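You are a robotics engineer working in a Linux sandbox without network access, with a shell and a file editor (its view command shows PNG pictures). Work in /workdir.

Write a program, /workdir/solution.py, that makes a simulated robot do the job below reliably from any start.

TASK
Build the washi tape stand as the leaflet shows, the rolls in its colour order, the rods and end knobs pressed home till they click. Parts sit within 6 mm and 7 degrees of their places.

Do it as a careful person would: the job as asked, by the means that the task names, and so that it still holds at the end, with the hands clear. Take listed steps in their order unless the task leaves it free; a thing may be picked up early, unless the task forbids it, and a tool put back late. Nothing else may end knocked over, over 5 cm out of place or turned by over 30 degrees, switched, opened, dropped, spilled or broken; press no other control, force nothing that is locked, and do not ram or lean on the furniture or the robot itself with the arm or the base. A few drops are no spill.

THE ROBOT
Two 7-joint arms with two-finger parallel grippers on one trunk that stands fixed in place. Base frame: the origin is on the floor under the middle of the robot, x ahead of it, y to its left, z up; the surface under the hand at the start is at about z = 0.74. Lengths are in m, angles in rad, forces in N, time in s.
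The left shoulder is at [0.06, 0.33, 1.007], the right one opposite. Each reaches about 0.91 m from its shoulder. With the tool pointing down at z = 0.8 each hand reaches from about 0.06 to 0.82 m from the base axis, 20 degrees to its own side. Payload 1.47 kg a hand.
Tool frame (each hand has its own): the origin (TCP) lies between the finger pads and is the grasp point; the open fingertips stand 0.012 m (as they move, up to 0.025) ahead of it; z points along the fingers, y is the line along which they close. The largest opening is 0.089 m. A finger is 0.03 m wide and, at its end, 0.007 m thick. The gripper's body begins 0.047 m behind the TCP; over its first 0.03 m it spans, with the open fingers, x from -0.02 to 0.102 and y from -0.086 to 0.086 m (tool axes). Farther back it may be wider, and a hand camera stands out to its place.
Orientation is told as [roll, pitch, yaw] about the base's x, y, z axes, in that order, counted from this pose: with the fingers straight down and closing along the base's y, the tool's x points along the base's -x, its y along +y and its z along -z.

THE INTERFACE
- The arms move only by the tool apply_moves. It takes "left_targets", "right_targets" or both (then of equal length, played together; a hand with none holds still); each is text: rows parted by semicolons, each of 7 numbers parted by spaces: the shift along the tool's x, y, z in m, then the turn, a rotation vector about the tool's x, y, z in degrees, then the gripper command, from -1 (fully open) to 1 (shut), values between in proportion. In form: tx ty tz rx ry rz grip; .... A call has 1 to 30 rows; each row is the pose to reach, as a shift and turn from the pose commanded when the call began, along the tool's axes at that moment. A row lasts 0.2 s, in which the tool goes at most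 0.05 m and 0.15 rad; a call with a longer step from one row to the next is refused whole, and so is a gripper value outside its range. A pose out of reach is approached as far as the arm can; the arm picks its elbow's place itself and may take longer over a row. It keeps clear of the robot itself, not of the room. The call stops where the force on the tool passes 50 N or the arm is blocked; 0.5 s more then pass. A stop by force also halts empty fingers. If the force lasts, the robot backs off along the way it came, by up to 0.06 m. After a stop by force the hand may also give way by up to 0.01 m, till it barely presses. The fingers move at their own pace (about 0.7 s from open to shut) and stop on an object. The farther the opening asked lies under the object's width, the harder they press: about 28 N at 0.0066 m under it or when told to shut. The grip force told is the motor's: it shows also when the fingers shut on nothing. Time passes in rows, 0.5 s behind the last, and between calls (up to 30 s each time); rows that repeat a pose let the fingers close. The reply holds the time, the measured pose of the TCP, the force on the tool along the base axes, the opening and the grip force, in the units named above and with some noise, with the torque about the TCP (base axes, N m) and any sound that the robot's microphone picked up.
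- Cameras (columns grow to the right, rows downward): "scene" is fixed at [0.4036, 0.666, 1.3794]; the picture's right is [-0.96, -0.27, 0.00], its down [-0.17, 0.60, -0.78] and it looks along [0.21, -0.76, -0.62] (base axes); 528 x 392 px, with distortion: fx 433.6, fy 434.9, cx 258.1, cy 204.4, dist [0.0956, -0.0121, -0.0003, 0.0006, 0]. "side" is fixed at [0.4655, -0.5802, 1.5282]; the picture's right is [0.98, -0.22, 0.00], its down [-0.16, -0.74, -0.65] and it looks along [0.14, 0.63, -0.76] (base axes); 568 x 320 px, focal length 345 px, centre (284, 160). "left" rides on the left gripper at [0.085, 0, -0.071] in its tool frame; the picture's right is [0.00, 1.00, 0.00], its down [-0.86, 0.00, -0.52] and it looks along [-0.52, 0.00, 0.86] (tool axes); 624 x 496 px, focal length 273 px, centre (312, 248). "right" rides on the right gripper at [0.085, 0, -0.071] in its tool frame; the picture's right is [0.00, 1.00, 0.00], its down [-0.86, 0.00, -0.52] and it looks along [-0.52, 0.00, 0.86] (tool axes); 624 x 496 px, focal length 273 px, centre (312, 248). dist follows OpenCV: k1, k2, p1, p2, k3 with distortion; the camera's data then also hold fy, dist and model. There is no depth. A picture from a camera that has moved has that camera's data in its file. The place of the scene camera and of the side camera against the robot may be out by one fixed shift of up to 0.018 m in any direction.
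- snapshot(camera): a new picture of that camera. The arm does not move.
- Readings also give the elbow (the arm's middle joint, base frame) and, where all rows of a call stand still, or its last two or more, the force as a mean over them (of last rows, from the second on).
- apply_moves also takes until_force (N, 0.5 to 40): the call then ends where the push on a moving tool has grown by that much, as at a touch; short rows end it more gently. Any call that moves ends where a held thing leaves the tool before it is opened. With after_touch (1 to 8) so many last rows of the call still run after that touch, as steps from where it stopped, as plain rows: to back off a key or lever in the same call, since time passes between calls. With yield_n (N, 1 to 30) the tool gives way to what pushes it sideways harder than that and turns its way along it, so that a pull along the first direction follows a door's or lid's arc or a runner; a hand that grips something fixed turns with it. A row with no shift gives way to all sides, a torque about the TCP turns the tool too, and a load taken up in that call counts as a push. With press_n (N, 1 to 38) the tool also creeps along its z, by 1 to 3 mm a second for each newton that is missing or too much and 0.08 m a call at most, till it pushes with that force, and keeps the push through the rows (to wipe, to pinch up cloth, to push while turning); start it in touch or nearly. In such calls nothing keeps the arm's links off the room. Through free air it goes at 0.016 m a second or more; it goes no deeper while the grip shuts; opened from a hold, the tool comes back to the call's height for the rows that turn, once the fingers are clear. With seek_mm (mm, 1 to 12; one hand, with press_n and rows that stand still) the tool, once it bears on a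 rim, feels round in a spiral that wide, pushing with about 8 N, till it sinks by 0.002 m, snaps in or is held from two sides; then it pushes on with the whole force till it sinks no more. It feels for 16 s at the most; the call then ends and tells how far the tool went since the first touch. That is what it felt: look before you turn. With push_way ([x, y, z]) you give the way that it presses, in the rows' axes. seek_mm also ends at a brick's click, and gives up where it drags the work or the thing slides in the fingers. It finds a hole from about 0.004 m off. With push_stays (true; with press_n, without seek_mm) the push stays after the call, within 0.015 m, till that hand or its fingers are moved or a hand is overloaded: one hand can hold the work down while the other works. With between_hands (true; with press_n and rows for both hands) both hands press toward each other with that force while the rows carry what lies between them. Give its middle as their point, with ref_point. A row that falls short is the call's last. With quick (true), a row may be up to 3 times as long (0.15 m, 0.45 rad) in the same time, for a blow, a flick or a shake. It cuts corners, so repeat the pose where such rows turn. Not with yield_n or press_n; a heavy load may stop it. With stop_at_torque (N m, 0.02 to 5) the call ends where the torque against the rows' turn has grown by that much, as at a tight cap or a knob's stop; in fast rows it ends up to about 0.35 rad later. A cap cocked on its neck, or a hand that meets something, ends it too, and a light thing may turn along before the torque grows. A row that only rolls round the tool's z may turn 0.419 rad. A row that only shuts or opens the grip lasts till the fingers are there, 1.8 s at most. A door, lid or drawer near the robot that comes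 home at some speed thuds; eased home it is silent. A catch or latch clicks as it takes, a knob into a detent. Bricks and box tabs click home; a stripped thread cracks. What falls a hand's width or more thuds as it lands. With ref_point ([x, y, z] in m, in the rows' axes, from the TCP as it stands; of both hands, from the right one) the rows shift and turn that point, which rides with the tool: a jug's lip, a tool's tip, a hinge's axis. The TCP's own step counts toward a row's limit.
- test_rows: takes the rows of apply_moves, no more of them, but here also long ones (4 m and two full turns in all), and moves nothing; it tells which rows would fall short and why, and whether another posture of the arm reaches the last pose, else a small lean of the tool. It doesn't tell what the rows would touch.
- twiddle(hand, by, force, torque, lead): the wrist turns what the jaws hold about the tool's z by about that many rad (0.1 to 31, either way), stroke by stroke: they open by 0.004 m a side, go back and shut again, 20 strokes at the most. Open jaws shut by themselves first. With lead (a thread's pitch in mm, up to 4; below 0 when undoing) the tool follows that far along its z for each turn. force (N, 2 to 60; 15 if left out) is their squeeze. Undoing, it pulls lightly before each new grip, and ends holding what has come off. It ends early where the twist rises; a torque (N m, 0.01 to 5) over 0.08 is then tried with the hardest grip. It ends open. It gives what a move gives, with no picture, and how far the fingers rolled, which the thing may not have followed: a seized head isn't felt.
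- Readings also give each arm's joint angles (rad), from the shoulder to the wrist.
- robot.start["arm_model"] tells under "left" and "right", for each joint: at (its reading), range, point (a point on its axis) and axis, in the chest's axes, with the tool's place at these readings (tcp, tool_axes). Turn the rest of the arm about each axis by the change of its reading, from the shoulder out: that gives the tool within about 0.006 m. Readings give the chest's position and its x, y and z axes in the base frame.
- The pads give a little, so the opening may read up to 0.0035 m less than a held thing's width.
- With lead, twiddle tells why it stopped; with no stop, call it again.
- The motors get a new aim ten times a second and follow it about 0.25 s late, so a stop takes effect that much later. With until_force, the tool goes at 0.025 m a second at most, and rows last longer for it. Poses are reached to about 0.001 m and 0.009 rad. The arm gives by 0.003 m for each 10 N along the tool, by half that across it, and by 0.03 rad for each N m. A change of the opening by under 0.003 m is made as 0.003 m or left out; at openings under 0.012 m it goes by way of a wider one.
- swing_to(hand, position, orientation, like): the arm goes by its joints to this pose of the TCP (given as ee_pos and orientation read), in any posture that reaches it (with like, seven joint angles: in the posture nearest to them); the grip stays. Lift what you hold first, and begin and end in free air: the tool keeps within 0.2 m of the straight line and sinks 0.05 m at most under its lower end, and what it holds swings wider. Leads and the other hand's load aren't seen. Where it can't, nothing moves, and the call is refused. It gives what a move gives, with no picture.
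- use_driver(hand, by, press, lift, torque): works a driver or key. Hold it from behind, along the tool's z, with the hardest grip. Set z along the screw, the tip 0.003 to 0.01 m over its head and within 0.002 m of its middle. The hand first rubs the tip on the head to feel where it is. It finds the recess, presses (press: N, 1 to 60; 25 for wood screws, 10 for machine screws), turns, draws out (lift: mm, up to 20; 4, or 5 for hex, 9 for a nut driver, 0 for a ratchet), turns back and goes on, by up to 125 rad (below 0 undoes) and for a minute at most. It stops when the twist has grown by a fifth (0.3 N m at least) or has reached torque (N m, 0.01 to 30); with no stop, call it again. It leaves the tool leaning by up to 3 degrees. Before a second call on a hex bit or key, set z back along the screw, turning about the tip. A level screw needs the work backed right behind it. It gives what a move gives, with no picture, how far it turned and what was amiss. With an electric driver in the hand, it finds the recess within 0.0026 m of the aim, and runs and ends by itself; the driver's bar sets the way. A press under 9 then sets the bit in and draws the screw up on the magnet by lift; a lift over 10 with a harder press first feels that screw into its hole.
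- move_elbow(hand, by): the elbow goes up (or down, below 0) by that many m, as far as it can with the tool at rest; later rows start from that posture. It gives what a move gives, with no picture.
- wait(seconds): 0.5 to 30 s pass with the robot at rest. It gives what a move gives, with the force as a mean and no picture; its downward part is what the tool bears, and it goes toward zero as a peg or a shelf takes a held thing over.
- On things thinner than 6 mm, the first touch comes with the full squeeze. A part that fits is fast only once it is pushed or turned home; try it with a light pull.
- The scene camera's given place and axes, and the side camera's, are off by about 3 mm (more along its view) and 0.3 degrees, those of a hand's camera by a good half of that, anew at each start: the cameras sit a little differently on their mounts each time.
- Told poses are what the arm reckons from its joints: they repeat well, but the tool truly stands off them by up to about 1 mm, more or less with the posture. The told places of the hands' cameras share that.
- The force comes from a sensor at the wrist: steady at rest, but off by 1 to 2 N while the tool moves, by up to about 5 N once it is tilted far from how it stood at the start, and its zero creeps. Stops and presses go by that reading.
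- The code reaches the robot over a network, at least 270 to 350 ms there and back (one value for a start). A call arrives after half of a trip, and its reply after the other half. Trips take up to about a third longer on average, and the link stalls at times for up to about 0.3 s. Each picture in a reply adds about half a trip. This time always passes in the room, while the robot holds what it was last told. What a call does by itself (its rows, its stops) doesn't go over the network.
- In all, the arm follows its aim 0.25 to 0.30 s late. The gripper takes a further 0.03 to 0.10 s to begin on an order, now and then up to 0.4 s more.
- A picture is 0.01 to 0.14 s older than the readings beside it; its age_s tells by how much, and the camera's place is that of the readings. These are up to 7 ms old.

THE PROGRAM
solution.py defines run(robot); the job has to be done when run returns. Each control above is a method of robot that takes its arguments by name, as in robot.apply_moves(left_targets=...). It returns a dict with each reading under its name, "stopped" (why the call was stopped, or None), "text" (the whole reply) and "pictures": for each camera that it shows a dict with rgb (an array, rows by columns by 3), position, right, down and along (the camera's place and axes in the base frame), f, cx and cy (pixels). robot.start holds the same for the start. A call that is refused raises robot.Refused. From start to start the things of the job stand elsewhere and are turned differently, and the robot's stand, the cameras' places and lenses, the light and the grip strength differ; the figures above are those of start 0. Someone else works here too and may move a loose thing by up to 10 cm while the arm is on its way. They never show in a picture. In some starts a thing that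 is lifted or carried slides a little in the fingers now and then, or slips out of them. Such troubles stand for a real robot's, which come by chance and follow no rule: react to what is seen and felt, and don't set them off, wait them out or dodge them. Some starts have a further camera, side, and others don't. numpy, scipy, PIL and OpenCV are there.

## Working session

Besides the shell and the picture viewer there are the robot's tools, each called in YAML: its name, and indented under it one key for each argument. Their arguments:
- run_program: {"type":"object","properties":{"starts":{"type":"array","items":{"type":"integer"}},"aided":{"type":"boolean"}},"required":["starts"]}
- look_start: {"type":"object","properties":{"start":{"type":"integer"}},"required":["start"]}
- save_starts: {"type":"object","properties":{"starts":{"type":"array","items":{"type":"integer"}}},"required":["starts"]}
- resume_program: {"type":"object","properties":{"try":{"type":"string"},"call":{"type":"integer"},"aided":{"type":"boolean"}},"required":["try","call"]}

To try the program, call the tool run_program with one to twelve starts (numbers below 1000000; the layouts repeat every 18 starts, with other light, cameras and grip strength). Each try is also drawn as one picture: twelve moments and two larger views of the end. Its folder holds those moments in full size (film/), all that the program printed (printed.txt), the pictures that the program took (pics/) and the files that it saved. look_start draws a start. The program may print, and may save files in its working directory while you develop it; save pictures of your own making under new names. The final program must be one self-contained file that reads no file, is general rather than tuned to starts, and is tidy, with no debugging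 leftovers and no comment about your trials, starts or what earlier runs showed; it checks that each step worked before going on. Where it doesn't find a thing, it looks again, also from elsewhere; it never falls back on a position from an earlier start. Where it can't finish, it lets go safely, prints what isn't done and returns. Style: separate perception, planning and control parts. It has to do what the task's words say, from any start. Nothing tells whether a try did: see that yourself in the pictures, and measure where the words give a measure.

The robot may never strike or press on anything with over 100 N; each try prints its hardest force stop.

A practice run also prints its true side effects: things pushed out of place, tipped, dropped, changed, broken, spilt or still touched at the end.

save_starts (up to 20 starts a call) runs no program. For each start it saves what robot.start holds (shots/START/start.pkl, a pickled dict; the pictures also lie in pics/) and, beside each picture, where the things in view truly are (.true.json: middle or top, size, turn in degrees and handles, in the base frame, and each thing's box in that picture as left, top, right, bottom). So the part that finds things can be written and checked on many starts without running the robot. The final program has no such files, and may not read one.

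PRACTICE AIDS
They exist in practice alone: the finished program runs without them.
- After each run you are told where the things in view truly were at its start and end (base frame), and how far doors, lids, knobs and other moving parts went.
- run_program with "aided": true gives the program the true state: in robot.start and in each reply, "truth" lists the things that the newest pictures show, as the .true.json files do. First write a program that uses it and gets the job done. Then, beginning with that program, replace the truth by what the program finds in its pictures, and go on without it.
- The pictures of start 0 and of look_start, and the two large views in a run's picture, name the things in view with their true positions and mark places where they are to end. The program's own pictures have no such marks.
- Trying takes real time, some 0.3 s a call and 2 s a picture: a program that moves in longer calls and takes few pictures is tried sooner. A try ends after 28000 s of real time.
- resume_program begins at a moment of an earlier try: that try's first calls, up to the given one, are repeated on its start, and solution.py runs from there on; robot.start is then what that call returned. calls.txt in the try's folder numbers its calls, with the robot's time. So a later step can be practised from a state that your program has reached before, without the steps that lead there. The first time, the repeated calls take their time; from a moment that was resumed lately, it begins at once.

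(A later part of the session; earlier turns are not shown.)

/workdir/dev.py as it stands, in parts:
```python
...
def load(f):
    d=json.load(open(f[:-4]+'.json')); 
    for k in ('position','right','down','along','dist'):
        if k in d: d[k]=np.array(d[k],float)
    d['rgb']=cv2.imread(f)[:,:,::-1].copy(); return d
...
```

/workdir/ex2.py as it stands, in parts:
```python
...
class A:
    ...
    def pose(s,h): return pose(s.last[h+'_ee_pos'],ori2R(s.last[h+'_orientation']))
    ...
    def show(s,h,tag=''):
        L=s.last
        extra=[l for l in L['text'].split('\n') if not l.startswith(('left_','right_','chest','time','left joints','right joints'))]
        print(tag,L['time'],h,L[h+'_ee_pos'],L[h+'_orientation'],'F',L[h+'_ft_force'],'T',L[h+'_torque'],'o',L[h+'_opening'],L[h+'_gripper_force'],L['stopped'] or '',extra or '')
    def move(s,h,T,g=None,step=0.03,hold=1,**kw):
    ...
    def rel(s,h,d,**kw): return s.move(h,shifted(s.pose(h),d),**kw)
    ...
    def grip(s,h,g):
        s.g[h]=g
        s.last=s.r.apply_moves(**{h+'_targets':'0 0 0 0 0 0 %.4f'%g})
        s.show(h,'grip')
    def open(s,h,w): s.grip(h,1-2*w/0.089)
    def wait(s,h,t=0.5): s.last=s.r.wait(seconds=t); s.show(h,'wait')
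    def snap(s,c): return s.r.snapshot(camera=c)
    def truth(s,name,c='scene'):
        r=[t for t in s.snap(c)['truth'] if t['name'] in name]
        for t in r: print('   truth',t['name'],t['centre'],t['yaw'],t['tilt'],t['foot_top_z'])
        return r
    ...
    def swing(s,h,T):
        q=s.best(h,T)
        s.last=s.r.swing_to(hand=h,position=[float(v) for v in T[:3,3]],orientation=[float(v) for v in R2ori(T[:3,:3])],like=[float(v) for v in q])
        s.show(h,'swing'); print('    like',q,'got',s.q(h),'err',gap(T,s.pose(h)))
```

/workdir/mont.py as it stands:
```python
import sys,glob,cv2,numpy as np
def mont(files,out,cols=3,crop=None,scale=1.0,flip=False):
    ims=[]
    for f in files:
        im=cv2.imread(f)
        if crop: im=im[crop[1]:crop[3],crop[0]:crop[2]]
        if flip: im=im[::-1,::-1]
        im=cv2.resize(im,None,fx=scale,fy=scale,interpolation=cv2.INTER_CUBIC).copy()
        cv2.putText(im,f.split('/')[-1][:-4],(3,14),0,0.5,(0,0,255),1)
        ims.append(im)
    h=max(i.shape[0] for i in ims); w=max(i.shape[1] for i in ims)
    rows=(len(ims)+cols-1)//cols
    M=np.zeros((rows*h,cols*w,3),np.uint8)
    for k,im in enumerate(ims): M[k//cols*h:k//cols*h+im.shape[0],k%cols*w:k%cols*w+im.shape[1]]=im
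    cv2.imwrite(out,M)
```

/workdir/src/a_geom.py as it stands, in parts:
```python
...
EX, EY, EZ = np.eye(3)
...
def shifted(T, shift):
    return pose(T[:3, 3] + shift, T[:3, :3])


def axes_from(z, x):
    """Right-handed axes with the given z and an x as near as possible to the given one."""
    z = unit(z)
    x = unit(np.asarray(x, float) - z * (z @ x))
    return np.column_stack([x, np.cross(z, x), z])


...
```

View /workdir/v/a.png

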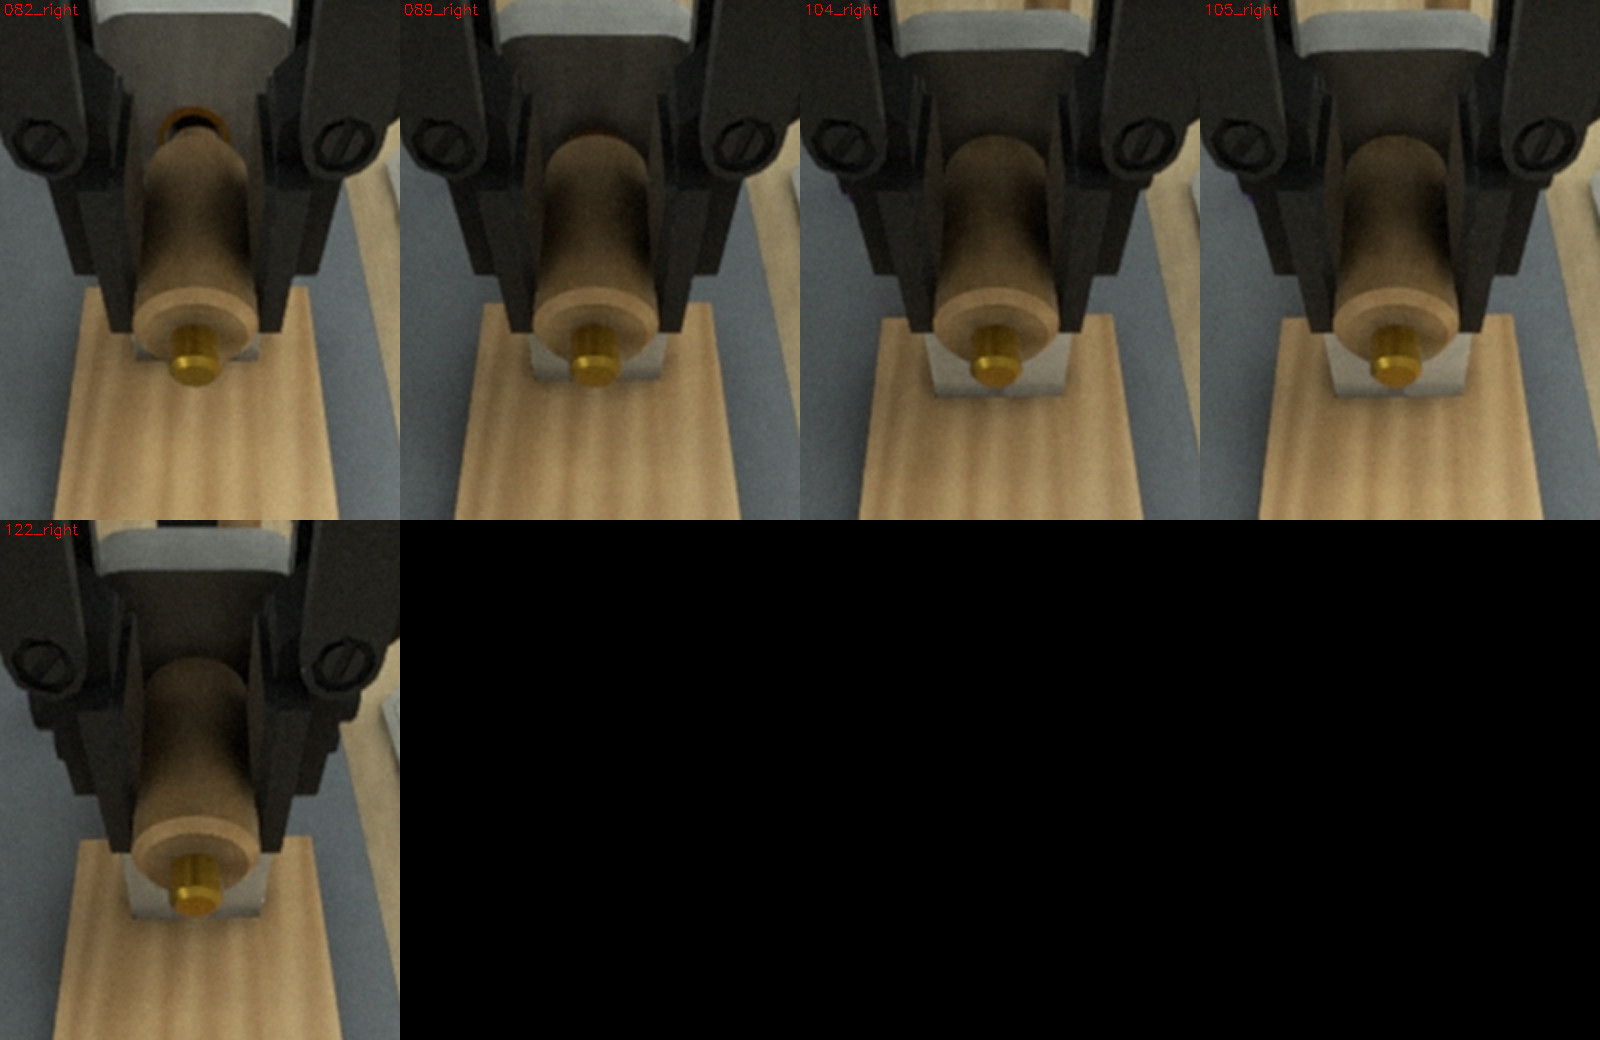

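```bash
cd /workdir; sed -n 58,80p runs/013_start10/calls.txt; cat src/a_geom.py src/d_kin.py ex2.py > solution.py; cat >> solution.py <<'EOF'
import warnings; warnings.simplefilter('ignore')
def run(robot):
    a=A(robot); a.g={'left':1,'right':1}
    a.last=robot.wait(seconds=0.5)
    base=set(a.last.keys())
    def step(r,l):
        dl=a.pose('left')[:3,:3].T@np.array([0,l,0]); dr=a.pose('right')[:3,:3].T@np.array([0,r,0])
        f=lambda d:'; '.join(['%.5f %.5f %.5f 0 0 0 1'%tuple(d)]*3)
        a.last=robot.apply_moves(right_targets=f(dr),left_targets=f(dl)); a.show('right'); print('     L',a.last['left_ee_pos'],a.last['left_ft_force'],a.last['left_torque'],{k:a.last[k] for k in set(a.last)-base})
    for k in range(10):
        step(0.0015,-0.0015)
        if np.linalg.norm(a.last['right_ft_force'])>22 or 'lick' in a.last['text']: break
    a.truth(['short rod','upright','stand base'],'right')
    for k in range(14):
        step(-0.0015,0.0015)
        if a.last['right_ft_force'][1]>12: break
    a.truth(['short rod','upright','stand base'],'right')
EOF
```

```text
58 99.4 s wait
59 101.5 s apply_moves
60 101.8 s snapshot
61 103.7 s apply_moves
62 105.4 s apply_moves
63 107.1 s apply_moves
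64 108.8 s apply_moves
65 110.5 s apply_moves
66 110.9 s snapshot
67 112.8 s apply_moves
68 114.5 s apply_moves
69 116.2 s apply_moves
70 117.9 s apply_moves
71 119.6 s apply_moves
72 121.3 s apply_moves
73 123.0 s apply_moves
74 124.7 s apply_moves
75 126.4 s apply_moves
76 128.1 s apply_moves
77 129.8 s apply_moves
78 130.1 s snapshot
```

resume_program:
  try: "013_start10"
  call: 67
  aided: true

```text
start 10: the program ran to its end; ended at 151 s after 27 calls; force stops 0; side effects: washi upright is still touched; washi short is still touched; picture: runs/015_start10/film.png
truly, at the start (base frame, m): upright middle [0.305, 0.001, 0.757], turned -90.0 degrees; washi roll middle [0.507, -0.335, 0.755], turned -162.0 degrees; washi roll middle [0.432, 0.126, 0.756], turned 145.0 degrees; washi roll middle [0.414, -0.274, 0.756], turned 1.0 degrees; washi roll middle [0.48, -0.135, 0.756], turned 90.0 degrees; washi roll middle [0.27, -0.13, 0.756], turned -98.0 degrees; washi roll middle [0.38, 0.21, 0.756], turned 10.0 degrees; washi roll middle [0.527, -0.217, 0.756], turned -166.0 degrees; washi roll middle [0.396, -0.14, 0.756], turned -30.0 degrees; washi roll middle [0.307, -0.329, 0.756], turned 141.0 degrees; long rod middle [0.48, 0.25, 0.809], turned 90.0 degrees; end knob middle [0.295, 0.23, 0.757], turned 90.0 degrees; short rod middle [0.53, 0.076, 0.761], turned 75.0 degrees; end knob middle [0.295, 0.155, 0.757], turned 90.0 degrees; stand base middle [0.45, 0.0, 0.764], turned -90.0 degrees; project board middle [0.39, 0.0, 0.752], turned -90.0 degrees
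truly, at the end (base frame, m): upright middle [0.449, 0.046, 0.833], turned 73.0 degrees; washi roll middle [0.507, -0.335, 0.755], turned -162.0 degrees; washi roll middle [0.432, 0.126, 0.756], turned 145.0 degrees; washi roll middle [0.414, -0.274, 0.756], turned 1.0 degrees; washi roll middle [0.48, -0.135, 0.756], turned 90.0 degrees; washi roll middle [0.27, -0.13, 0.756], turned -98.0 degrees; washi roll middle [0.38, 0.21, 0.756], turned 10.0 degrees; washi roll middle [0.527, -0.217, 0.756], turned -166.0 degrees; washi roll middle [0.396, -0.14, 0.756], turned -30.0 degrees; washi roll middle [0.307, -0.329, 0.756], turned 141.0 degrees; long rod middle [0.48, 0.25, 0.809], turned 90.0 degrees; end knob middle [0.295, 0.23, 0.757], turned 90.0 degrees; short rod middle [0.449, 0.015, 0.881], turned -1.0 degrees; end knob middle [0.295, 0.155, 0.757], turned 90.0 degrees; stand base middle [0.449, -0.001, 0.764], turned -90.0 degrees; project board middle [0.39, 0.0, 0.752], turned -90.0 degrees
urn about the tool's z of": [4.014, -1.92]}
 141.6 right [0.4513, 0.0149, 0.8962] [-0.004, 0.009, 1.566] F [1.7, -2.0, 0.2] T [-0.12, -0.14, -0.08] o 0.0241 27.9  
     L [0.4511, 0.0536, 0.8833] [0.3, 3.6, 0.2] [0.25, -0.14, 0.07] {"right joints allow a turn about the tool's z of": [0.698, -5.934], "left joints allow a turn about the tool's z of": [4.014, -1.92]}
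 143.1 right [0.4508, 0.0148, 0.8965] [-0.002, 0.007, 1.568] F [1.1, 1.9, -0.2] T [-0.08, -0.08, -0.11] o 0.0241 27.9  
     L [0.4504, 0.0538, 0.8832] [0.6, -1.0, 0.5] [0.11, -0.13, 0.13] {"right joints allow a turn about the tool's z of": [0.698, -5.934], "left joints allow a turn about the tool's z of": [4.014, -1.92]}
 144.6 right [0.4505, 0.0146, 0.8963] [-0.003, 0.005, 1.567] F [2.1, 4.2, -1.6] T [-0.06, -0.12, -0.11] o 0.0241 27.6  
     L [0.4501, 0.0536, 0.8831] [0.3, -3.4, 0.6] [0.06, -0.19, 0.14] {"right joints allow a turn about the tool's z of": [0.698, -5.934], "left joints allow a turn about the tool's z of": [4.014, -1.92]}
 146.1 right [0.45, 0.0144, 0.8964] [-0.002, 0.002, 1.569] F [1.5, 7.3, -2.3] T [-0.01, -0.1, -0.12] o 0.0241 28.4  
     L [0.4495, 0.0532, 0.8834] [1.0, -7.0, 0.1] [-0.02, -0.17, 0.21] {"right joints allow a turn about the tool's z of": [0.698, -5.934], "left joints allow a turn about the tool's z of": [4.014, -1.92]}
 147.6 right [0.4496, 0.0144, 0.8965] [-0.002, 0.0, 1.571] F [0.9, 8.7, -2.2] T [-0.01, -0.04, -0.14] o 0.0241 27.6  
     L [0.449, 0.0533, 0.8835] [1.3, -9.1, 0.1] [-0.03, -0.17, 0.24] {"right joints allow a turn about the tool's z of": [0.698, -5.934], "left joints allow a turn about the tool's z of": [4.014, -1.92]}
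 149.1 right [0.4487, 0.0138, 0.8965] [-0.002, -0.004, 1.571] F [1.5, 11.7, -3.2] T [0.09, 0.0, -0.15] o 0.0241 27.9  
     L [0.4482, 0.0534, 0.8836] [0.0, -11.5, 1.6] [-0.11, -0.11, 0.22] {"right joints allow a turn about the tool's z of": [0.698, -5.934], "left joints allow a turn about the tool's z of": [4.014, -1.92]}
 150.6 right [0.4485, 0.0134, 0.8965] [-0.002, -0.007, 1.573] F [1.9, 14.4, -4.0] T [0.12, -0.01, -0.15] o 0.0241 28.2  
     L [0.448, 0.0533, 0.8837] [0.1, -14.5, 1.2] [-0.2, -0.16, 0.23] {"right joints allow a turn about the tool's z of": [0.698, -5.934], "left joints allow a turn about the tool's z of": [4.014, -1.92]}
   truth upright [0.449, 0.046, 0.833] 73.0 91 [0.757, 0.909]
   truth short rod [0.448, 0.015, 0.881] -1.0 91 [0.864, 0.899]
   truth stand base [0.449, -0.001, 0.764] -90.0 0 [0.749, 0.78]
```

```bash
cd /workdir; cat runs/015_start10/printed.txt | cut -c1-220
```

```text
 115.6 right [0.4503, 0.0136, 0.8966] [-0.001, 0.0, 1.571] F [0.0, -0.5, 0.0] T [0.08, 0.02, 0.0] o 0.0241 28.0  
     L [0.4501, 0.0551, 0.8834] [0.0, 2.4, 0.5] [0.19, 0.04, 0.0] {"right joints allow a turn about the tool's z of": [0.698, -5.934], "left joints allow a turn about the tool's z of": [4.014, -1.92]}
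 117.1 right [0.4508, 0.0136, 0.8967] [0.0, 0.002, 1.569] F [-0.6, -3.4, 0.9] T [0.06, 0.03, 0.02] o 0.0241 28.5  
     L [0.4504, 0.0548, 0.8834] [-1.0, 5.9, 0.9] [0.21, 0.09, -0.03] {"right joints allow a turn about the tool's z of": [0.698, -5.934], "left joints allow a turn about the tool's z of": [4.014, -1.92]}
 118.6 right [0.4513, 0.0137, 0.8964] [0.0, 0.004, 1.569] F [-1.3, -5.5, 1.7] T [0.05, 0.02, 0.04] o 0.0241 27.8  
     L [0.4505, 0.0549, 0.8834] [-0.7, 7.6, 1.0] [0.16, 0.11, -0.06] {"right joints allow a turn about the tool's z of": [0.698, -5.934], "left joints allow a turn about the tool's z of": [4.014, -1.92]}
 120.1 right [0.4516, 0.0139, 0.8966] [0.003, 0.007, 1.567] F [-2.0, -8.3, 2.9] T [0.08, 0.02, 0.07] o 0.0241 27.5  
     L [0.4504, 0.0551, 0.8836] [-1.2, 9.9, 1.7] [0.12, 0.22, -0.1] {"right joints allow a turn about the tool's z of": [0.698, -5.934], "left joints allow a turn about the tool's z of": [4.014, -1.92]}
 121.6 right [0.4518, 0.0139, 0.8966] [0.003, 0.007, 1.566] F [-2.9, -11.1, 4.1] T [0.04, 0.02, 0.09] o 0.0241 27.6  
     L [0.4508, 0.055, 0.8836] [-1.3, 13.3, 2.2] [0.14, 0.32, -0.15] {"right joints allow a turn about the tool's z of": [0.698, -5.934], "left joints allow a turn about the tool's z of": [4.014, -1.92]}
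 123.1 right [0.4521, 0.0143, 0.8967] [0.003, 0.01, 1.564] F [-2.4, -13.8, 4.6] T [0.01, 0.04, 0.08] o 0.0241 28.1  
     L [0.4515, 0.0553, 0.8836] [-2.6, 16.2, 2.8] [0.19, 0.33, -0.14] {"right joints allow a turn about the tool's z of": [0.698, -5.934], "left joints allow a turn about the tool's z of": [4.014, -1.92]}
 124.6 right [0.4526, 0.0142, 0.897] [0.003, 0.012, 1.562] F [-1.7, -15.5, 4.7] T [-0.01, 0.05, 0.06] o 0.0241 28.0  
     L [0.452, 0.055, 0.8836] [-3.3, 18.1, 3.2] [0.21, 0.37, -0.13] {"right joints allow a turn about the tool's z of": [0.698, -5.934], "left joints allow a turn about the tool's z of": [4.014, -1.92]}
 126.1 right [0.4527, 0.0152, 0.8967] [0.005, 0.012, 1.564] F [-2.1, -16.6, 4.3] T [0.04, 0.07, 0.15] o 0.0241 28.1  ['heard: snap']
     L [0.4522, 0.0541, 0.8837] [-2.0, 19.8, 2.8] [0.27, 0.28, -0.17] {"right joints allow a turn about the tool's z of": [0.698, -5.934], 'heard': 'snap', "left joints allow a turn about the tool's z of": [4.014, -1.92]
 127.6 right [0.4531, 0.0154, 0.8968] [0.007, 0.014, 1.564] F [-2.7, -20.0, 5.7] T [-0.01, 0.15, 0.2] o 0.0241 27.7  
     L [0.4525, 0.054, 0.8837] [-3.2, 22.8, 3.5] [0.26, 0.31, -0.18] {"right joints allow a turn about the tool's z of": [0.698, -5.934], "left joints allow a turn about the tool's z of": [4.014, -1.92]}
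 129.1 right [0.4536, 0.0158, 0.8969] [0.009, 0.014, 1.565] F [-3.5, -22.3, 6.3] T [0.04, 0.16, 0.28] o 0.0241 28.2  
     L [0.4528, 0.0543, 0.8834] [-2.4, 24.2, 3.3] [0.15, 0.33, -0.22] {"right joints allow a turn about the tool's z of": [0.698, -5.934], "left joints allow a turn about the tool's z of": [4.014, -1.92]}
   truth upright [0.453, 0.047, 0.832] -172.0 90 [0.756, 0.909]
   truth short rod [0.453, 0.017, 0.881] 0.0 90 [0.864, 0.899]
   truth stand base [0.451, -0.001, 0.764] -90.0 0 [0.749, 0.78]
 131.1 right [0.4535, 0.0156, 0.8968] [0.007, 0.014, 1.564] F [-2.6, -19.3, 5.5] T [0.03, 0.1, 0.21] o 0.0241 28.3  
     L [0.4528, 0.0541, 0.8833] [-2.1, 21.5, 3.1] [0.21, 0.26, -0.2] {"right joints allow a turn about the tool's z of": [0.698, -5.934], "left joints allow a turn about the tool's z of": [4.014, -1.92]}
 132.6 right [0.4532, 0.0154, 0.8967] [0.003, 0.012, 1.564] F [-1.9, -16.7, 4.7] T [0.01, 0.07, 0.16] o 0.0241 27.8  
     L [0.4526, 0.0539, 0.8833] [-1.3, 19.2, 2.4] [0.19, 0.2, -0.14] {"right joints allow a turn about the tool's z of": [0.698, -5.934], "left joints allow a turn about the tool's z of": [4.014, -1.92]}
 134.1 right [0.453, 0.0152, 0.8964] [0.001, 0.012, 1.564] F [-1.0, -13.5, 3.9] T [-0.07, 0.03, 0.1] o 0.0241 27.9  
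     L [0.4523, 0.0539, 0.8832] [-1.0, 15.5, 2.0] [0.26, 0.12, -0.08] {"right joints allow a turn about the tool's z of": [0.698, -5.934], "left joints allow a turn about the tool's z of": [4.014, -1.92]}
 135.6 right [0.4528, 0.0152, 0.8963] [0.0, 0.012, 1.564] F [-0.4, -10.9, 3.1] T [-0.07, -0.04, 0.06] o 0.0241 27.8  
     L [0.452, 0.0539, 0.8833] [-0.4, 12.9, 1.6] [0.31, 0.04, -0.06] {"right joints allow a turn about the tool's z of": [0.698, -5.934], "left joints allow a turn about the tool's z of": [4.014, -1.92]}
 137.1 right [0.4524, 0.0152, 0.8964] [-0.002, 0.01, 1.566] F [0.4, -8.4, 2.3] T [-0.04, -0.08, 0.02] o 0.0241 27.7  
     L [0.4516, 0.0538, 0.8832] [0.3, 10.3, 0.8] [0.3, -0.05, -0.02] {"right joints allow a turn about the tool's z of": [0.698, -5.934], "left joints allow a turn about the tool's z of": [4.014, -1.92]}
 138.6 right [0.4521, 0.0149, 0.8963] [-0.004, 0.009, 1.566] F [0.5, -4.7, 1.5] T [-0.08, -0.1, -0.02] o 0.0241 27.2  
     L [0.4516, 0.0537, 0.8833] [0.8, 6.9, 0.3] [0.3, -0.08, 0.01] {"right joints allow a turn about the tool's z of": [0.698, -5.934], "left joints allow a turn about the tool's z of": [4.014, -1.92]}
 140.1 right [0.4522, 0.0149, 0.8964] [-0.002, 0.009, 1.566] F [0.1, -3.6, 1.4] T [-0.09, -0.09, -0.04] o 0.0241 27.7  
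     L [0.4516, 0.0537, 0.8833] [0.5, 5.4, 0.6] [0.32, -0.05, 0.05] {"right joints allow a turn about the tool's z of": [0.698, -5.934], "left joints allow a turn about the tool's z of": [4.014, -1.92]}
 141.6 right [0.4513, 0.0149, 0.8962] [-0.004, 0.009, 1.566] F [1.7, -2.0, 0.2] T [-0.12, -0.14, -0.08] o 0.0241 27.9  
     L [0.4511, 0.0536, 0.8833] [0.3, 3.6, 0.2] [0.25, -0.14, 0.07] {"right joints allow a turn about the tool's z of": [0.698, -5.934], "left joints allow a turn about the tool's z of": [4.014, -1.92]}
 143.1 right [0.4508, 0.0148, 0.8965] [-0.002, 0.007, 1.568] F [1.1, 1.9, -0.2] T [-0.08, -0.08, -0.11] o 0.0241 27.9  
     L [0.4504, 0.0538, 0.8832] [0.6, -1.0, 0.5] [0.11, -0.13, 0.13] {"right joints allow a turn about the tool's z of": [0.698, -5.934], "left joints allow a turn about the tool's z of": [4.014, -1.92]}
 144.6 right [0.4505, 0.0146, 0.8963] [-0.003, 0.005, 1.567] F [2.1, 4.2, -1.6] T [-0.06, -0.12, -0.11] o 0.0241 27.6  
     L [0.4501, 0.0536, 0.8831] [0.3, -3.4, 0.6] [0.06, -0.19, 0.14] {"right joints allow a turn about the tool's z of": [0.698, -5.934], "left joints allow a turn about the tool's z of": [4.014, -1.92]}
 146.1 right [0.45, 0.0144, 0.8964] [-0.002, 0.002, 1.569] F [1.5, 7.3, -2.3] T [-0.01, -0.1, -0.12] o 0.0241 28.4  
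     L [0.4495, 0.0532, 0.8834] [1.0, -7.0, 0.1] [-0.02, -0.17, 0.21] {"right joints allow a turn about the tool's z of": [0.698, -5.934], "left joints allow a turn about the tool's z of": [4.014, -1.92]}
 147.6 right [0.4496, 0.0144, 0.8965] [-0.002, 0.0, 1.571] F [0.9, 8.7, -2.2] T [-0.01, -0.04, -0.14] o 0.0241 27.6  
     L [0.449, 0.0533, 0.8835] [1.3, -9.1, 0.1] [-0.03, -0.17, 0.24] {"right joints allow a turn about the tool's z of": [0.698, -5.934], "left joints allow a turn about the tool's z of": [4.014, -1.92]}
 149.1 right [0.4487, 0.0138, 0.8965] [-0.002, -0.004, 1.571] F [1.5, 11.7, -3.2] T [0.09, 0.0, -0.15] o 0.0241 27.9  
     L [0.4482, 0.0534, 0.8836] [0.0, -11.5, 1.6] [-0.11, -0.11, 0.22] {"right joints allow a turn about the tool's z of": [0.698, -5.934], "left joints allow a turn about the tool's z of": [4.014, -1.92]}
 150.6 right [0.4485, 0.0134, 0.8965] [-0.002, -0.007, 1.573] F [1.9, 14.4, -4.0] T [0.12, -0.01, -0.15] o 0.0241 28.2  
     L [0.448, 0.0533, 0.8837] [0.1, -14.5, 1.2] [-0.2, -0.16, 0.23] {"right joints allow a turn about the tool's z of": [0.698, -5.934], "left joints allow a turn about the tool's z of": [4.014, -1.92]}
   truth upright [0.449, 0.046, 0.833] 73.0 91 [0.757, 0.909]
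   truth short rod [0.448, 0.015, 0.881] -1.0 91 [0.864, 0.899]
   truth stand base [0.449, -0.001, 0.764] -90.0 0 [0.749, 0.78]
```

```bash
cd /workdir; grep -n "" runs/015_start10/calls.txt | sed -n 84,90p; python - <<'EOF'
import pickle,numpy as np,glob
np.set_printoptions(precision=4,suppress=True,linewidth=200)
from scipy.spatial.transform import Rotation
for i in range(18):
    s=pickle.load(open(f'shots/{i}/start.pkl','rb'))
    out=[i]
    for h in ('left','right'):
        p=s['pictures'][h]; R=Rotation.from_euler('xyz',s[h+'_orientation']).as_matrix()@np.diag([-1,1,-1])
        out+=[R.T@(np.array(p['position'])-s[h+'_ee_pos']),R.T@p['along'],p['rgb'].shape[:2],round(p['f'],1),p['cx'],p['cy'],p.get('dist')]
    print(*out)
    print('    ',[(k,p['rgb'].shape[:2],round(p['f']),np.array(p['position']),p.get('model')) for k,p in s['pictures'].items() if k in('scene','side')],np.array(s['left_ee_pos']),np.array(s['right_ee_pos']))
EOF
sed -i 's/extra=\[l for l in L/extra=[l for l in L/' ex2.py
cat src/a_geom.py src/d_kin.py ex2.py > solution.py; cat >> solution.py <<'EOF'
import warnings; warnings.simplefilter('ignore')
def tip(w): return 0.012+np.sqrt(0.055**2-(w/2-0.00894)**2)-0.04204
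def run(robot):
    a=A(robot); a.g={'left':1,'right':1}
    a.last=robot.wait(seconds=0.5)
    a.open('right',0.04)
    a.rel('right',[0,-0.06,0.02])
    a.open('left',0.07); a.rel('left',[0,0.05,0.05])
    s=np.sqrt(.5)
    Rp=axes_from([0,s,-s],EZ); Rq=axes_from([0,s,-s],-EZ)
    corner=np.array([-0.015,0,tip(0.044)])
    P=pose(np.array([0.396,-0.14,0.7505])-Rp@corner,Rp)
    a.rel('right',[0,-0.08,0.03])
    a.swing('right',shifted(P,[0,0,0.1]))
    a.open('right',0.064)
    a.move('right',shifted(P,[0,0,0.05])); a.snap('right')
    a.move('right',P,step=0.01); a.snap('right')
    a.grip('right',1); a.snap('right')
    a.rel('right',[0,0,0.1]); a.snap('right')
    T=a.truth(['short rod'])[0]; c=np.array(T['centre'])
    Q=pose(c+[0,-0.034-0.012,0]-Rq@corner,Rq)
    a.swing('right',shifted(Q,[0,-0.05,0.01]))
    a.move('right',Q); a.truth(['short rod','washi roll'],'right')
    for k in range(5):
        a.move('right',shifted(Q,[0,0.012+0.006*(k+1),0]),step=0.004)
        if k%2: a.snap('right')
    a.truth(['short rod','washi roll','stand base'],'right')
    a.open('right',0.06)
    a.move('right',Q);  a.truth(['short rod','washi roll','stand base'],'right')
EOF
```

```text
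84:84 137.1 s apply_moves
85:85 138.6 s apply_moves
86:86 140.1 s apply_moves
87:87 141.6 s apply_moves
88:88 143.1 s apply_moves
89:89 144.6 s apply_moves
90:90 146.1 s apply_moves
0 [ 0.0848 -0.0002 -0.0693] [-0.5173  0.      0.8558] (496, 624) 272.9 312.0 248.0 None [ 0.0852 -0.0002 -0.0718] [-0.5165 -0.0008  0.8563] (496, 624) 272.9 312.0 248.0 None
     [('scene', (392, 528), 434, array([0.4036, 0.666 , 1.3794]), 'radial'), ('side', (320, 568), 345, array([ 0.4655, -0.5802,  1.5282]), None)] [0.3554 0.1636 1.1057] [ 0.4394 -0.1447  1.0003]
1 [ 0.0848  0.0001 -0.0696] [-0.5166 -0.0004  0.8562] (496, 624) 272.9 312.0 248.0 None [ 0.0849 -0.0003 -0.0717] [-0.5171 -0.0005  0.8559] (496, 624) 272.9 312.0 248.0 None
     [('scene', (392, 528), 482, array([ 0.8492, -0.14  ,  1.5953]), 'radial'), ('side', (320, 568), 440, array([-0.0212, -0.3755,  1.5959]), None)] [0.4579 0.275  1.0003] [ 0.4377 -0.1504  1.0306]
2 [ 0.085   0.0002 -0.0695] [-0.5183  0.0001  0.8552] (496, 624) 272.9 312.0 248.0 None [ 0.0848 -0.0002 -0.0718] [-0.5175  0.0007  0.8557] (496, 624) 272.9 312.0 248.0 None
     [('scene', (392, 528), 530, array([-0.0622,  0.6102,  1.4972]), 'radial'), ('side', (320, 568), 335, array([ 0.8309, -0.4264,  1.4958]), None)] [0.4533 0.3604 1.0659] [ 0.4534 -0.0929  0.9966]
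3 [ 0.0852  0.     -0.0698] [-0.5177  0.0002  0.8555] (496, 624) 272.9 312.0 248.0 None [ 0.0856 -0.0001 -0.0716] [-0.5175 -0.0009  0.8558] (496, 624) 272.9 312.0 248.0 None
     [('scene', (392, 528), 459, array([0.1052, 0.7871, 1.3705]), 'radial'), ('side', (320, 568), 440, array([-0.1809, -1.1942,  1.7492]), None)] [0.4943 0.238  1.0105] [ 0.4468 -0.1203  1.0293]
4 [ 0.0854 -0.0001 -0.0693] [-0.518   0.0006  0.8554] (496, 624) 272.9 312.0 248.0 None [ 0.0853 -0.0001 -0.0721] [-0.5177  0.0011  0.8555] (496, 624) 272.9 312.0 248.0 None
     [('scene', (392, 528), 383, array([ 0.8586, -0.6003,  1.5135]), 'radial'), ('side', (320, 568), 440, array([-0.0926, -0.7816,  2.2087]), None)] [0.4375 0.1507 1.0273] [ 0.4048 -0.2241  1.0499]
5 [ 0.0852  0.0001 -0.0694] [-0.5173  0.0006  0.8558] (496, 624) 272.9 312.0 248.0 None [ 0.0852  0.0007 -0.072 ] [-0.5169  0.0015  0.856 ] (496, 624) 272.9 312.0 248.0 None
     [('scene', (392, 528), 386, array([ 0.6445, -0.5503,  1.6129]), 'radial'), ('side', (320, 568), 440, array([-0.0783,  1.2147,  1.8468]), None)] [0.4452 0.2217 1.0301] [ 0.4092 -0.2153  1.0542]
6 [ 0.085  -0.0003 -0.0697] [-0.5169  0.0015  0.8561] (496, 624) 272.9 312.0 248.0 None [ 0.0849 -0.0006 -0.0717] [-0.5156  0.0017  0.8569] (496, 624) 272.9 312.0 248.0 None
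     [('scene', (392, 528), 412, array([0.9531, 0.1525, 1.5352]), 'radial'), ('side', (320, 568), 397, array([ 0.2469, -0.71  ,  1.5088]), None)] [0.4494 0.1109 1.0377] [ 0.3795 -0.2646  1.1011]
7 [ 0.085   0.     -0.0697] [-0.518  -0.0007  0.8554] (496, 624) 272.9 312.0 248.0 None [ 0.0845  0.     -0.0715] [-0.5173 -0.0012  0.8558] (496, 624) 272.9 312.0 248.0 None
     [('scene', (392, 528), 530, array([ 0.0736, -0.7655,  1.3415]), 'radial'), ('side', (320, 568), 440, array([0.7493, 0.7832, 1.7161]), None)] [0.4433 0.2369 0.9961] [ 0.4361 -0.1542  1.0182]
8 [ 0.0847 -0.0001 -0.0696] [-0.5172  0.0006  0.8559] (496, 624) 272.9 312.0 248.0 None [ 0.0848 -0.0002 -0.0718] [-0.5171  0.0002  0.8559] (496, 624) 272.9 312.0 248.0 None
     [('scene', (392, 528), 403, array([ 0.7308, -0.4971,  1.5395]), 'radial'), ('side', (320, 568), 373, array([ 0.0888, -0.3426,  1.6994]), None)] [0.3833 0.0795 1.0569] [ 0.4684 -0.322   0.9986]
9 [ 0.0846 -0.0004 -0.0701] [-0.5182 -0.0002  0.8553] (496, 624) 272.9 312.0 248.0 None [ 0.0852  0.0001 -0.0714] [-0.5185 -0.0019  0.8551] (496, 624) 272.9 312.0 248.0 None
     [('scene', (392, 528), 414, array([0.6572, 0.5853, 1.4505]), 'radial'), ('side', (320, 568), 357, array([ 0.0034, -0.0694,  1.6944]), None)] [0.3698 0.2778 1.0846] [ 0.3823 -0.0846  1.0986]
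10 [ 0.0852 -0.0004 -0.069 ] [-0.5177 -0.0006  0.8556] (496, 624) 272.9 312.0 248.0 None [ 0.0858 -0.     -0.072 ] [-0.5173 -0.0008  0.8558] (496, 624) 272.9 312.0 248.0 None
     [('scene', (392, 528), 493, array([0.7872, 0.5172, 1.3525]), 'radial'), ('side', (320, 568), 440, array([0.1039, 0.7626, 1.0548]), None)] [0.4538 0.0882 1.037 ] [ 0.5664 -0.2925  1.0033]
11 [ 0.0852  0.0001 -0.0698] [-0.5173 -0.0004  0.8558] (496, 624) 272.9 312.0 248.0 None [ 0.0856  0.0001 -0.072 ] [-0.5172 -0.0007  0.8559] (496, 624) 272.9 312.0 248.0 None
     [('scene', (392, 528), 530, array([ 0.0264, -0.9952,  1.5851]), 'radial'), ('side', (320, 568), 389, array([0.8319, 0.5772, 1.3398]), None)] [0.3473 0.1812 1.1053] [ 0.4497 -0.1096  1.052 ]
12 [ 0.0854 -0.0006 -0.0693] [-0.5165  0.0008  0.8563] (496, 624) 272.9 312.0 248.0 None [ 0.0856  0.0002 -0.0716] [-0.5162 -0.0011  0.8564] (496, 624) 272.9 312.0 248.0 None
     [('scene', (392, 528), 530, array([ 0.058 , -0.9786,  1.638 ]), 'radial'), ('side', (320, 568), 440, array([ 0.7847, -0.8931,  1.6372]), None)] [0.4312 0.1683 1.0644] [ 0.3731 -0.1209  1.0999]
13 [ 0.0854 -0.0003 -0.0694] [-0.5178  0.0006  0.8554] (496, 624) 272.9 312.0 248.0 None [ 0.0854 -0.0007 -0.072 ] [-0.5174  0.      0.8557] (496, 624) 272.9 312.0 248.0 None
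     [('scene', (392, 528), 530, array([ 0.7484, -0.9192,  1.5656]), 'radial'), ('side', (320, 568), 440, array([-0.3883,  1.7086,  1.9669]), None)] [0.4494 0.2349 1.009 ] [ 0.4304 -0.1711  1.077 ]
14 [ 0.0846  0.0004 -0.0694] [-0.517   0.0004  0.8559] (496, 624) 272.9 312.0 248.0 None [ 0.0844 -0.0004 -0.0723] [-0.5161  0.0014  0.8566] (496, 624) 272.9 312.0 248.0 None
     [('scene', (392, 528), 389, array([0.7088, 0.7268, 1.4364]), 'radial'), ('side', (320, 568), 440, array([0.0757, 1.0535, 1.6379]), None)] [0.392  0.2474 1.0923] [ 0.3787 -0.0992  1.0952]
15 [ 0.0856  0.0003 -0.0696] [-0.5164  0.0002  0.8563] (496, 624) 272.9 312.0 248.0 None [ 0.0855  0.0002 -0.0723] [-0.5162  0.0008  0.8564] (496, 624) 272.9 312.0 248.0 None
     [('scene', (392, 528), 376, array([ 0.7081, -0.4876,  1.5126]), 'radial'), ('side', (320, 568), 440, array([0.0917, 0.929 , 1.181 ]), None)] [0.3754 0.2706 1.1042] [ 0.3877 -0.0544  1.0917]
16 [ 0.0848 -0.0001 -0.0694] [-0.5176  0.0001  0.8557] (496, 624) 272.9 312.0 248.0 None [ 0.0849 -0.0003 -0.0718] [-0.517  0.     0.856] (496, 624) 272.9 312.0 248.0 None
     [('scene', (392, 528), 508, array([-0.0955,  0.3218,  1.6316]), 'radial'), ('side', (320, 568), 395, array([0.5648, 0.6587, 1.3582]), None)] [0.4159 0.2031 1.095 ] [ 0.4309 -0.1685  1.0188]
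17 [ 0.085   0.0003 -0.0693] [-0.5171 -0.0002  0.8559] (496, 624) 272.9 312.0 248.0 None [ 0.0845  0.0001 -0.072 ] [-0.5163 -0.0005  0.8564] (496, 624) 272.9 312.0 248.0 None
     [('scene', (392, 528), 477, array([ 0.2876, -0.5842,  1.4372]), 'radial'), ('side', (320, 568), 403, array([ 0.8411, -0.4924,  1.9131]), None)] [0.4667 0.4398 1.0263] [ 0.3872 -0.059   1.068 ]
```

resume_program:
  try: "015_start10"
  call: 87
  aided: true

```text
start 10: the program ran to its end; ended at 190 s after 31 calls; force stops 0; side effects: none; picture: runs/016_start10/film.png
truly, at the start (base frame, m): upright middle [0.305, 0.001, 0.757], turned -90.0 degrees; washi roll middle [0.507, -0.335, 0.755], turned -162.0 degrees; washi roll middle [0.432, 0.126, 0.756], turned 145.0 degrees; washi roll middle [0.414, -0.274, 0.756], turned 1.0 degrees; washi roll middle [0.48, -0.135, 0.756], turned 90.0 degrees; washi roll middle [0.27, -0.13, 0.756], turned -98.0 degrees; washi roll middle [0.38, 0.21, 0.756], turned 10.0 degrees; washi roll middle [0.527, -0.217, 0.756], turned -166.0 degrees; washi roll middle [0.396, -0.14, 0.756], turned -30.0 degrees; washi roll middle [0.307, -0.329, 0.756], turned 141.0 degrees; long rod middle [0.48, 0.25, 0.809], turned 90.0 degrees; end knob middle [0.295, 0.23, 0.757], turned 90.0 degrees; short rod middle [0.53, 0.076, 0.761], turned 75.0 degrees; end knob middle [0.295, 0.155, 0.757], turned 90.0 degrees; stand base middle [0.45, 0.0, 0.764], turned -90.0 degrees; project board middle [0.39, 0.0, 0.752], turned -90.0 degrees
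truly, at the end (base frame, m): upright middle [0.451, 0.049, 0.832], turned 90.0 degrees; washi roll middle [0.508, -0.335, 0.755], turned -162.0 degrees; washi roll middle [0.432, 0.126, 0.756], turned 145.0 degrees; washi roll middle [0.414, -0.274, 0.756], turned 1.0 degrees; washi roll middle [0.48, -0.135, 0.756], turned 90.0 degrees; washi roll middle [0.27, -0.13, 0.756], turned -98.0 degrees; washi roll middle [0.38, 0.21, 0.756], turned 10.0 degrees; washi roll middle [0.527, -0.217, 0.756], turned -166.0 degrees; washi roll middle [0.451, -0.003, 0.88], turned 180.0 degrees; washi roll middle [0.307, -0.329, 0.756], turned 141.0 degrees; long rod middle [0.48, 0.25, 0.809], turned 90.0 degrees; end knob middle [0.295, 0.23, 0.757], turned 90.0 degrees; short rod middle [0.451, 0.018, 0.881], turned -2.0 degrees; end knob middle [0.295, 0.155, 0.757], turned 90.0 degrees; stand base middle [0.451, 0.002, 0.764], turned -90.0 degrees; project board middle [0.39, 0.0, 0.752], turned -90.0 degrees
66.0 0 [0.749, 0.764]
   truth washi roll [0.45, -0.041, 0.88] 180.0 90 [0.85, 0.911]
   truth washi roll [0.307, -0.329, 0.756] 141.0 0 [0.749, 0.764]
   truth short rod [0.45, 0.014, 0.881] -1.0 91 [0.863, 0.898]
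move 178.1 right [0.4495, -0.0414, 0.8866] [0.003, -0.787, 1.569] F [-0.1, -0.1, 0.1] T [-0.02, -0.02, -0.01] o 0.0444 28.2  
move 179.6 right [0.4507, -0.0353, 0.8867] [0.002, -0.787, 1.569] F [0.2, -0.1, -0.4] T [0.03, 0.02, 0.03] o 0.0444 27.2  
move 181.6 right [0.4501, -0.0307, 0.8885] [-0.002, -0.78, 1.569] F [-0.1, -3.8, 2.5] T [0.11, -0.01, 0.01] o 0.0444 28.1  
move 183.1 right [0.4503, -0.0215, 0.8873] [0.005, -0.791, 1.57] F [1.0, -1.8, 3.6] T [0.09, 0.01, 0.01] o 0.0444 28.2  
move 185.1 right [0.4508, -0.0185, 0.8884] [-0.005, -0.787, 1.574] F [0.1, -3.3, 5.6] T [0.1, -0.01, 0.0] o 0.0444 27.8  
   truth washi roll [0.508, -0.335, 0.755] -162.0 22 [0.738, 0.773]
   truth washi roll [0.432, 0.126, 0.756] 145.0 0 [0.749, 0.764]
   truth washi roll [0.414, -0.274, 0.756] 1.0 0 [0.749, 0.764]
   truth washi roll [0.48, -0.135, 0.756] 90.0 0 [0.749, 0.764]
   truth washi roll [0.27, -0.13, 0.756] -98.0 0 [0.749, 0.764]
   truth washi roll [0.38, 0.21, 0.756] 10.0 0 [0.749, 0.764]
   truth washi roll [0.527, -0.217, 0.756] -166.0 0 [0.749, 0.764]
   truth washi roll [0.451, 0.001, 0.881] -180.0 91 [0.851, 0.912]
   truth washi roll [0.307, -0.329, 0.756] 141.0 0 [0.749, 0.764]
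   truth short rod [0.451, 0.022, 0.882] 1.0 89 [0.864, 0.899]
   truth stand base [0.451, 0.002, 0.764] -90.0 0 [0.749, 0.78]
grip 187.4 right [0.4505, -0.0181, 0.8883] [-0.004, -0.787, 1.574] F [0.1, -0.1, -0.1] T [0.01, 0.01, 0.01] o 0.0596 0.0  
move 188.9 right [0.4482, -0.058, 0.8844] [0.003, -0.78, 1.569] F [0.0, -0.1, -0.1] T [0.03, 0.0, 0.01] o 0.0596 0.1  
   truth washi roll [0.508, -0.335, 0.755] -162.0 22 [0.738, 0.772]
   truth washi roll [0.432, 0.126, 0.756] 145.0 0 [0.749, 0.764]
   truth washi roll [0.414, -0.274, 0.756] 1.0 0 [0.749, 0.764]
   truth washi roll [0.48, -0.135, 0.756] 90.0 0 [0.749, 0.764]
   truth washi roll [0.27, -0.13, 0.756] -98.0 0 [0.749, 0.764]
   truth washi roll [0.38, 0.21, 0.756] 10.0 0 [0.749, 0.764]
   truth washi roll [0.527, -0.217, 0.756] -166.0 0 [0.749, 0.764]
   truth washi roll [0.451, -0.003, 0.88] 180.0 91 [0.849, 0.91]
   truth washi roll [0.307, -0.329, 0.756] 141.0 0 [0.749, 0.764]
   truth short rod [0.451, 0.018, 0.881] -2.0 91 [0.863, 0.898]
   truth stand base [0.451, 0.002, 0.764] -90.0 0 [0.749, 0.78]
```

```bash
cd /workdir; cat runs/016_start10/printed.txt | cut -c1-200; python -c "
from mont import *
import glob
mont(sorted(glob.glob('runs/016_start10/pics/*right.png')),'v/a.png',4,(192,130,432,440),1.7,True)
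"
```

```text
grip 144.3 right [0.4505, 0.0155, 0.896] [0.003, 0.004, 1.566] F [0.5, -0.6, -1.1] T [0.01, -0.04, -0.02] o 0.0389 0.0  
move 146.0 right [0.4504, -0.045, 0.9168] [0.003, 0.002, 1.566] F [0.0, -0.1, 0.0] T [0.0, 0.0, 0.0] o 0.0396 0.0  
grip 147.5 left [0.4501, 0.0522, 0.8831] [0.002, -0.785, -1.57] F [0.4, 0.3, 0.2] T [-0.01, 0.04, -0.04] o 0.0703 0.0  
move 149.2 left [0.45, 0.103, 0.9331] [0.002, -0.785, -1.569] F [0.0, 0.3, 0.2] T [-0.02, 0.0, -0.01] o 0.0703 0.1  
move 150.9 right [0.4508, -0.1245, 0.9466] [0.003, 0.002, 1.566] F [-0.1, -0.2, -0.1] T [0.03, -0.02, -0.01] o 0.0396 0.0  
swing 156.8 right [0.3955, -0.1455, 0.8779] [0.002, 0.784, -1.567] F [-0.1, 0.0, -0.1] T [0.01, -0.02, -0.01] o 0.0396 0.0  
    like [ 0.1872 -0.1604 -0.0327  2.628   1.0947  0.8975 -2.2343] got [ 0.218 -0.162 -0.061  2.63   1.091  0.892 -2.232] err (np.float64(0.0007078145915939002), np.float64(0.003104323946713605))
grip 158.1 right [0.3965, -0.1463, 0.8777] [0.002, 0.784, -1.569] F [0.0, -0.1, -0.1] T [0.02, -0.01, 0.0] o 0.0636 0.0  
move 159.6 right [0.3956, -0.1454, 0.8276] [0.002, 0.785, -1.567] F [0.0, 0.1, 0.1] T [-0.02, 0.0, 0.01] o 0.0636 0.1  
move 162.3 right [0.3953, -0.1457, 0.7769] [-0.002, 0.785, -1.578] F [0.1, 0.0, 0.2] T [-0.02, 0.01, 0.02] o 0.0636 0.0  
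grip 164.9 right [0.3953, -0.1458, 0.7771] [-0.002, 0.785, -1.578] F [0.2, -0.1, 0.1] T [-0.01, 0.02, 0.02] o 0.0444 27.4  
move 167.3 right [0.3951, -0.1465, 0.8778] [-0.002, 0.785, -1.578] F [0.1, -0.1, -0.4] T [0.04, 0.0, 0.0] o 0.0444 26.9  
   truth short rod [0.45, 0.014, 0.881] -1.0 91 [0.863, 0.898]
swing 173.9 right [0.4498, -0.1085, 0.8967] [-0.007, -0.782, 1.576] F [-0.2, 0.0, -0.2] T [0.0, -0.03, -0.03] o 0.0444 27.4  
    like [ 0.2127 -0.0213  0.0139  2.4231  1.0903  0.89    1.007 ] got [ 0.173 -0.024  0.058  2.426  1.091  0.885  1.005] err (np.float64(0.0007123205915640404), np.float64(0.0060165970192467355))
move 175.4 right [0.4504, -0.0594, 0.8875] [0.002, -0.789, 1.569] F [0.1, -0.1, -0.1] T [0.01, 0.01, 0.01] o 0.0444 28.3  
   truth washi roll [0.508, -0.335, 0.755] -162.0 22 [0.738, 0.773]
   truth washi roll [0.432, 0.126, 0.756] 145.0 0 [0.749, 0.764]
   truth washi roll [0.414, -0.274, 0.756] 1.0 0 [0.749, 0.764]
   truth washi roll [0.48, -0.135, 0.756] 90.0 0 [0.749, 0.764]
   truth washi roll [0.27, -0.13, 0.756] -98.0 0 [0.749, 0.764]
   truth washi roll [0.38, 0.21, 0.756] 10.0 0 [0.749, 0.764]
   truth washi roll [0.527, -0.217, 0.756] -166.0 0 [0.749, 0.764]
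   truth washi roll [0.45, -0.041, 0.88] 180.0 90 [0.85, 0.911]
   truth washi roll [0.307, -0.329, 0.756] 141.0 0 [0.749, 0.764]
   truth short rod [0.45, 0.014, 0.881] -1.0 91 [0.863, 0.898]
move 178.1 right [0.4495, -0.0414, 0.8866] [0.003, -0.787, 1.569] F [-0.1, -0.1, 0.1] T [-0.02, -0.02, -0.01] o 0.0444 28.2  
move 179.6 right [0.4507, -0.0353, 0.8867] [0.002, -0.787, 1.569] F [0.2, -0.1, -0.4] T [0.03, 0.02, 0.03] o 0.0444 27.2  
move 181.6 right [0.4501, -0.0307, 0.8885] [-0.002, -0.78, 1.569] F [-0.1, -3.8, 2.5] T [0.11, -0.01, 0.01] o 0.0444 28.1  
move 183.1 right [0.4503, -0.0215, 0.8873] [0.005, -0.791, 1.57] F [1.0, -1.8, 3.6] T [0.09, 0.01, 0.01] o 0.0444 28.2  
move 185.1 right [0.4508, -0.0185, 0.8884] [-0.005, -0.787, 1.574] F [0.1, -3.3, 5.6] T [0.1, -0.01, 0.0] o 0.0444 27.8  
   truth washi roll [0.508, -0.335, 0.755] -162.0 22 [0.738, 0.773]
   truth washi roll [0.432, 0.126, 0.756] 145.0 0 [0.749, 0.764]
   truth washi roll [0.414, -0.274, 0.756] 1.0 0 [0.749, 0.764]
   truth washi roll [0.48, -0.135, 0.756] 90.0 0 [0.749, 0.764]
   truth washi roll [0.27, -0.13, 0.756] -98.0 0 [0.749, 0.764]
   truth washi roll [0.38, 0.21, 0.756] 10.0 0 [0.749, 0.764]
   truth washi roll [0.527, -0.217, 0.756] -166.0 0 [0.749, 0.764]
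   truth washi roll [0.451, 0.001, 0.881] -180.0 91 [0.851, 0.912]
   truth washi roll [0.307, -0.329, 0.756] 141.0 0 [0.749, 0.764]
   truth short rod [0.451, 0.022, 0.882] 1.0 89 [0.864, 0.899]
   truth stand base [0.451, 0.002, 0.764] -90.0 0 [0.749, 0.78]
grip 187.4 right [0.4505, -0.0181, 0.8883] [-0.004, -0.787, 1.574] F [0.1, -0.1, -0.1] T [0.01, 0.01, 0.01] o 0.0596 0.0  
move 188.9 right [0.4482, -0.058, 0.8844] [0.003, -0.78, 1.569] F [0.0, -0.1, -0.1] T [0.03, 0.0, 0.01] o 0.0596 0.1  
   truth washi roll [0.508, -0.335, 0.755] -162.0 22 [0.738, 0.772]
   truth washi roll [0.432, 0.126, 0.756] 145.0 0 [0.749, 0.764]
   truth washi roll [0.414, -0.274, 0.756] 1.0 0 [0.749, 0.764]
   truth washi roll [0.48, -0.135, 0.756] 90.0 0 [0.749, 0.764]
   truth washi roll [0.27, -0.13, 0.756] -98.0 0 [0.749, 0.764]
   truth washi roll [0.38, 0.21, 0.756] 10.0 0 [0.749, 0.764]
   truth washi roll [0.527, -0.217, 0.756] -166.0 0 [0.749, 0.764]
   truth washi roll [0.451, -0.003, 0.88] 180.0 91 [0.849, 0.91]
   truth washi roll [0.307, -0.329, 0.756] 141.0 0 [0.749, 0.764]
   truth short rod [0.451, 0.018, 0.881] -2.0 91 [0.863, 0.898]
   truth stand base [0.451, 0.002, 0.764] -90.0 0 [0.749, 0.78]
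```

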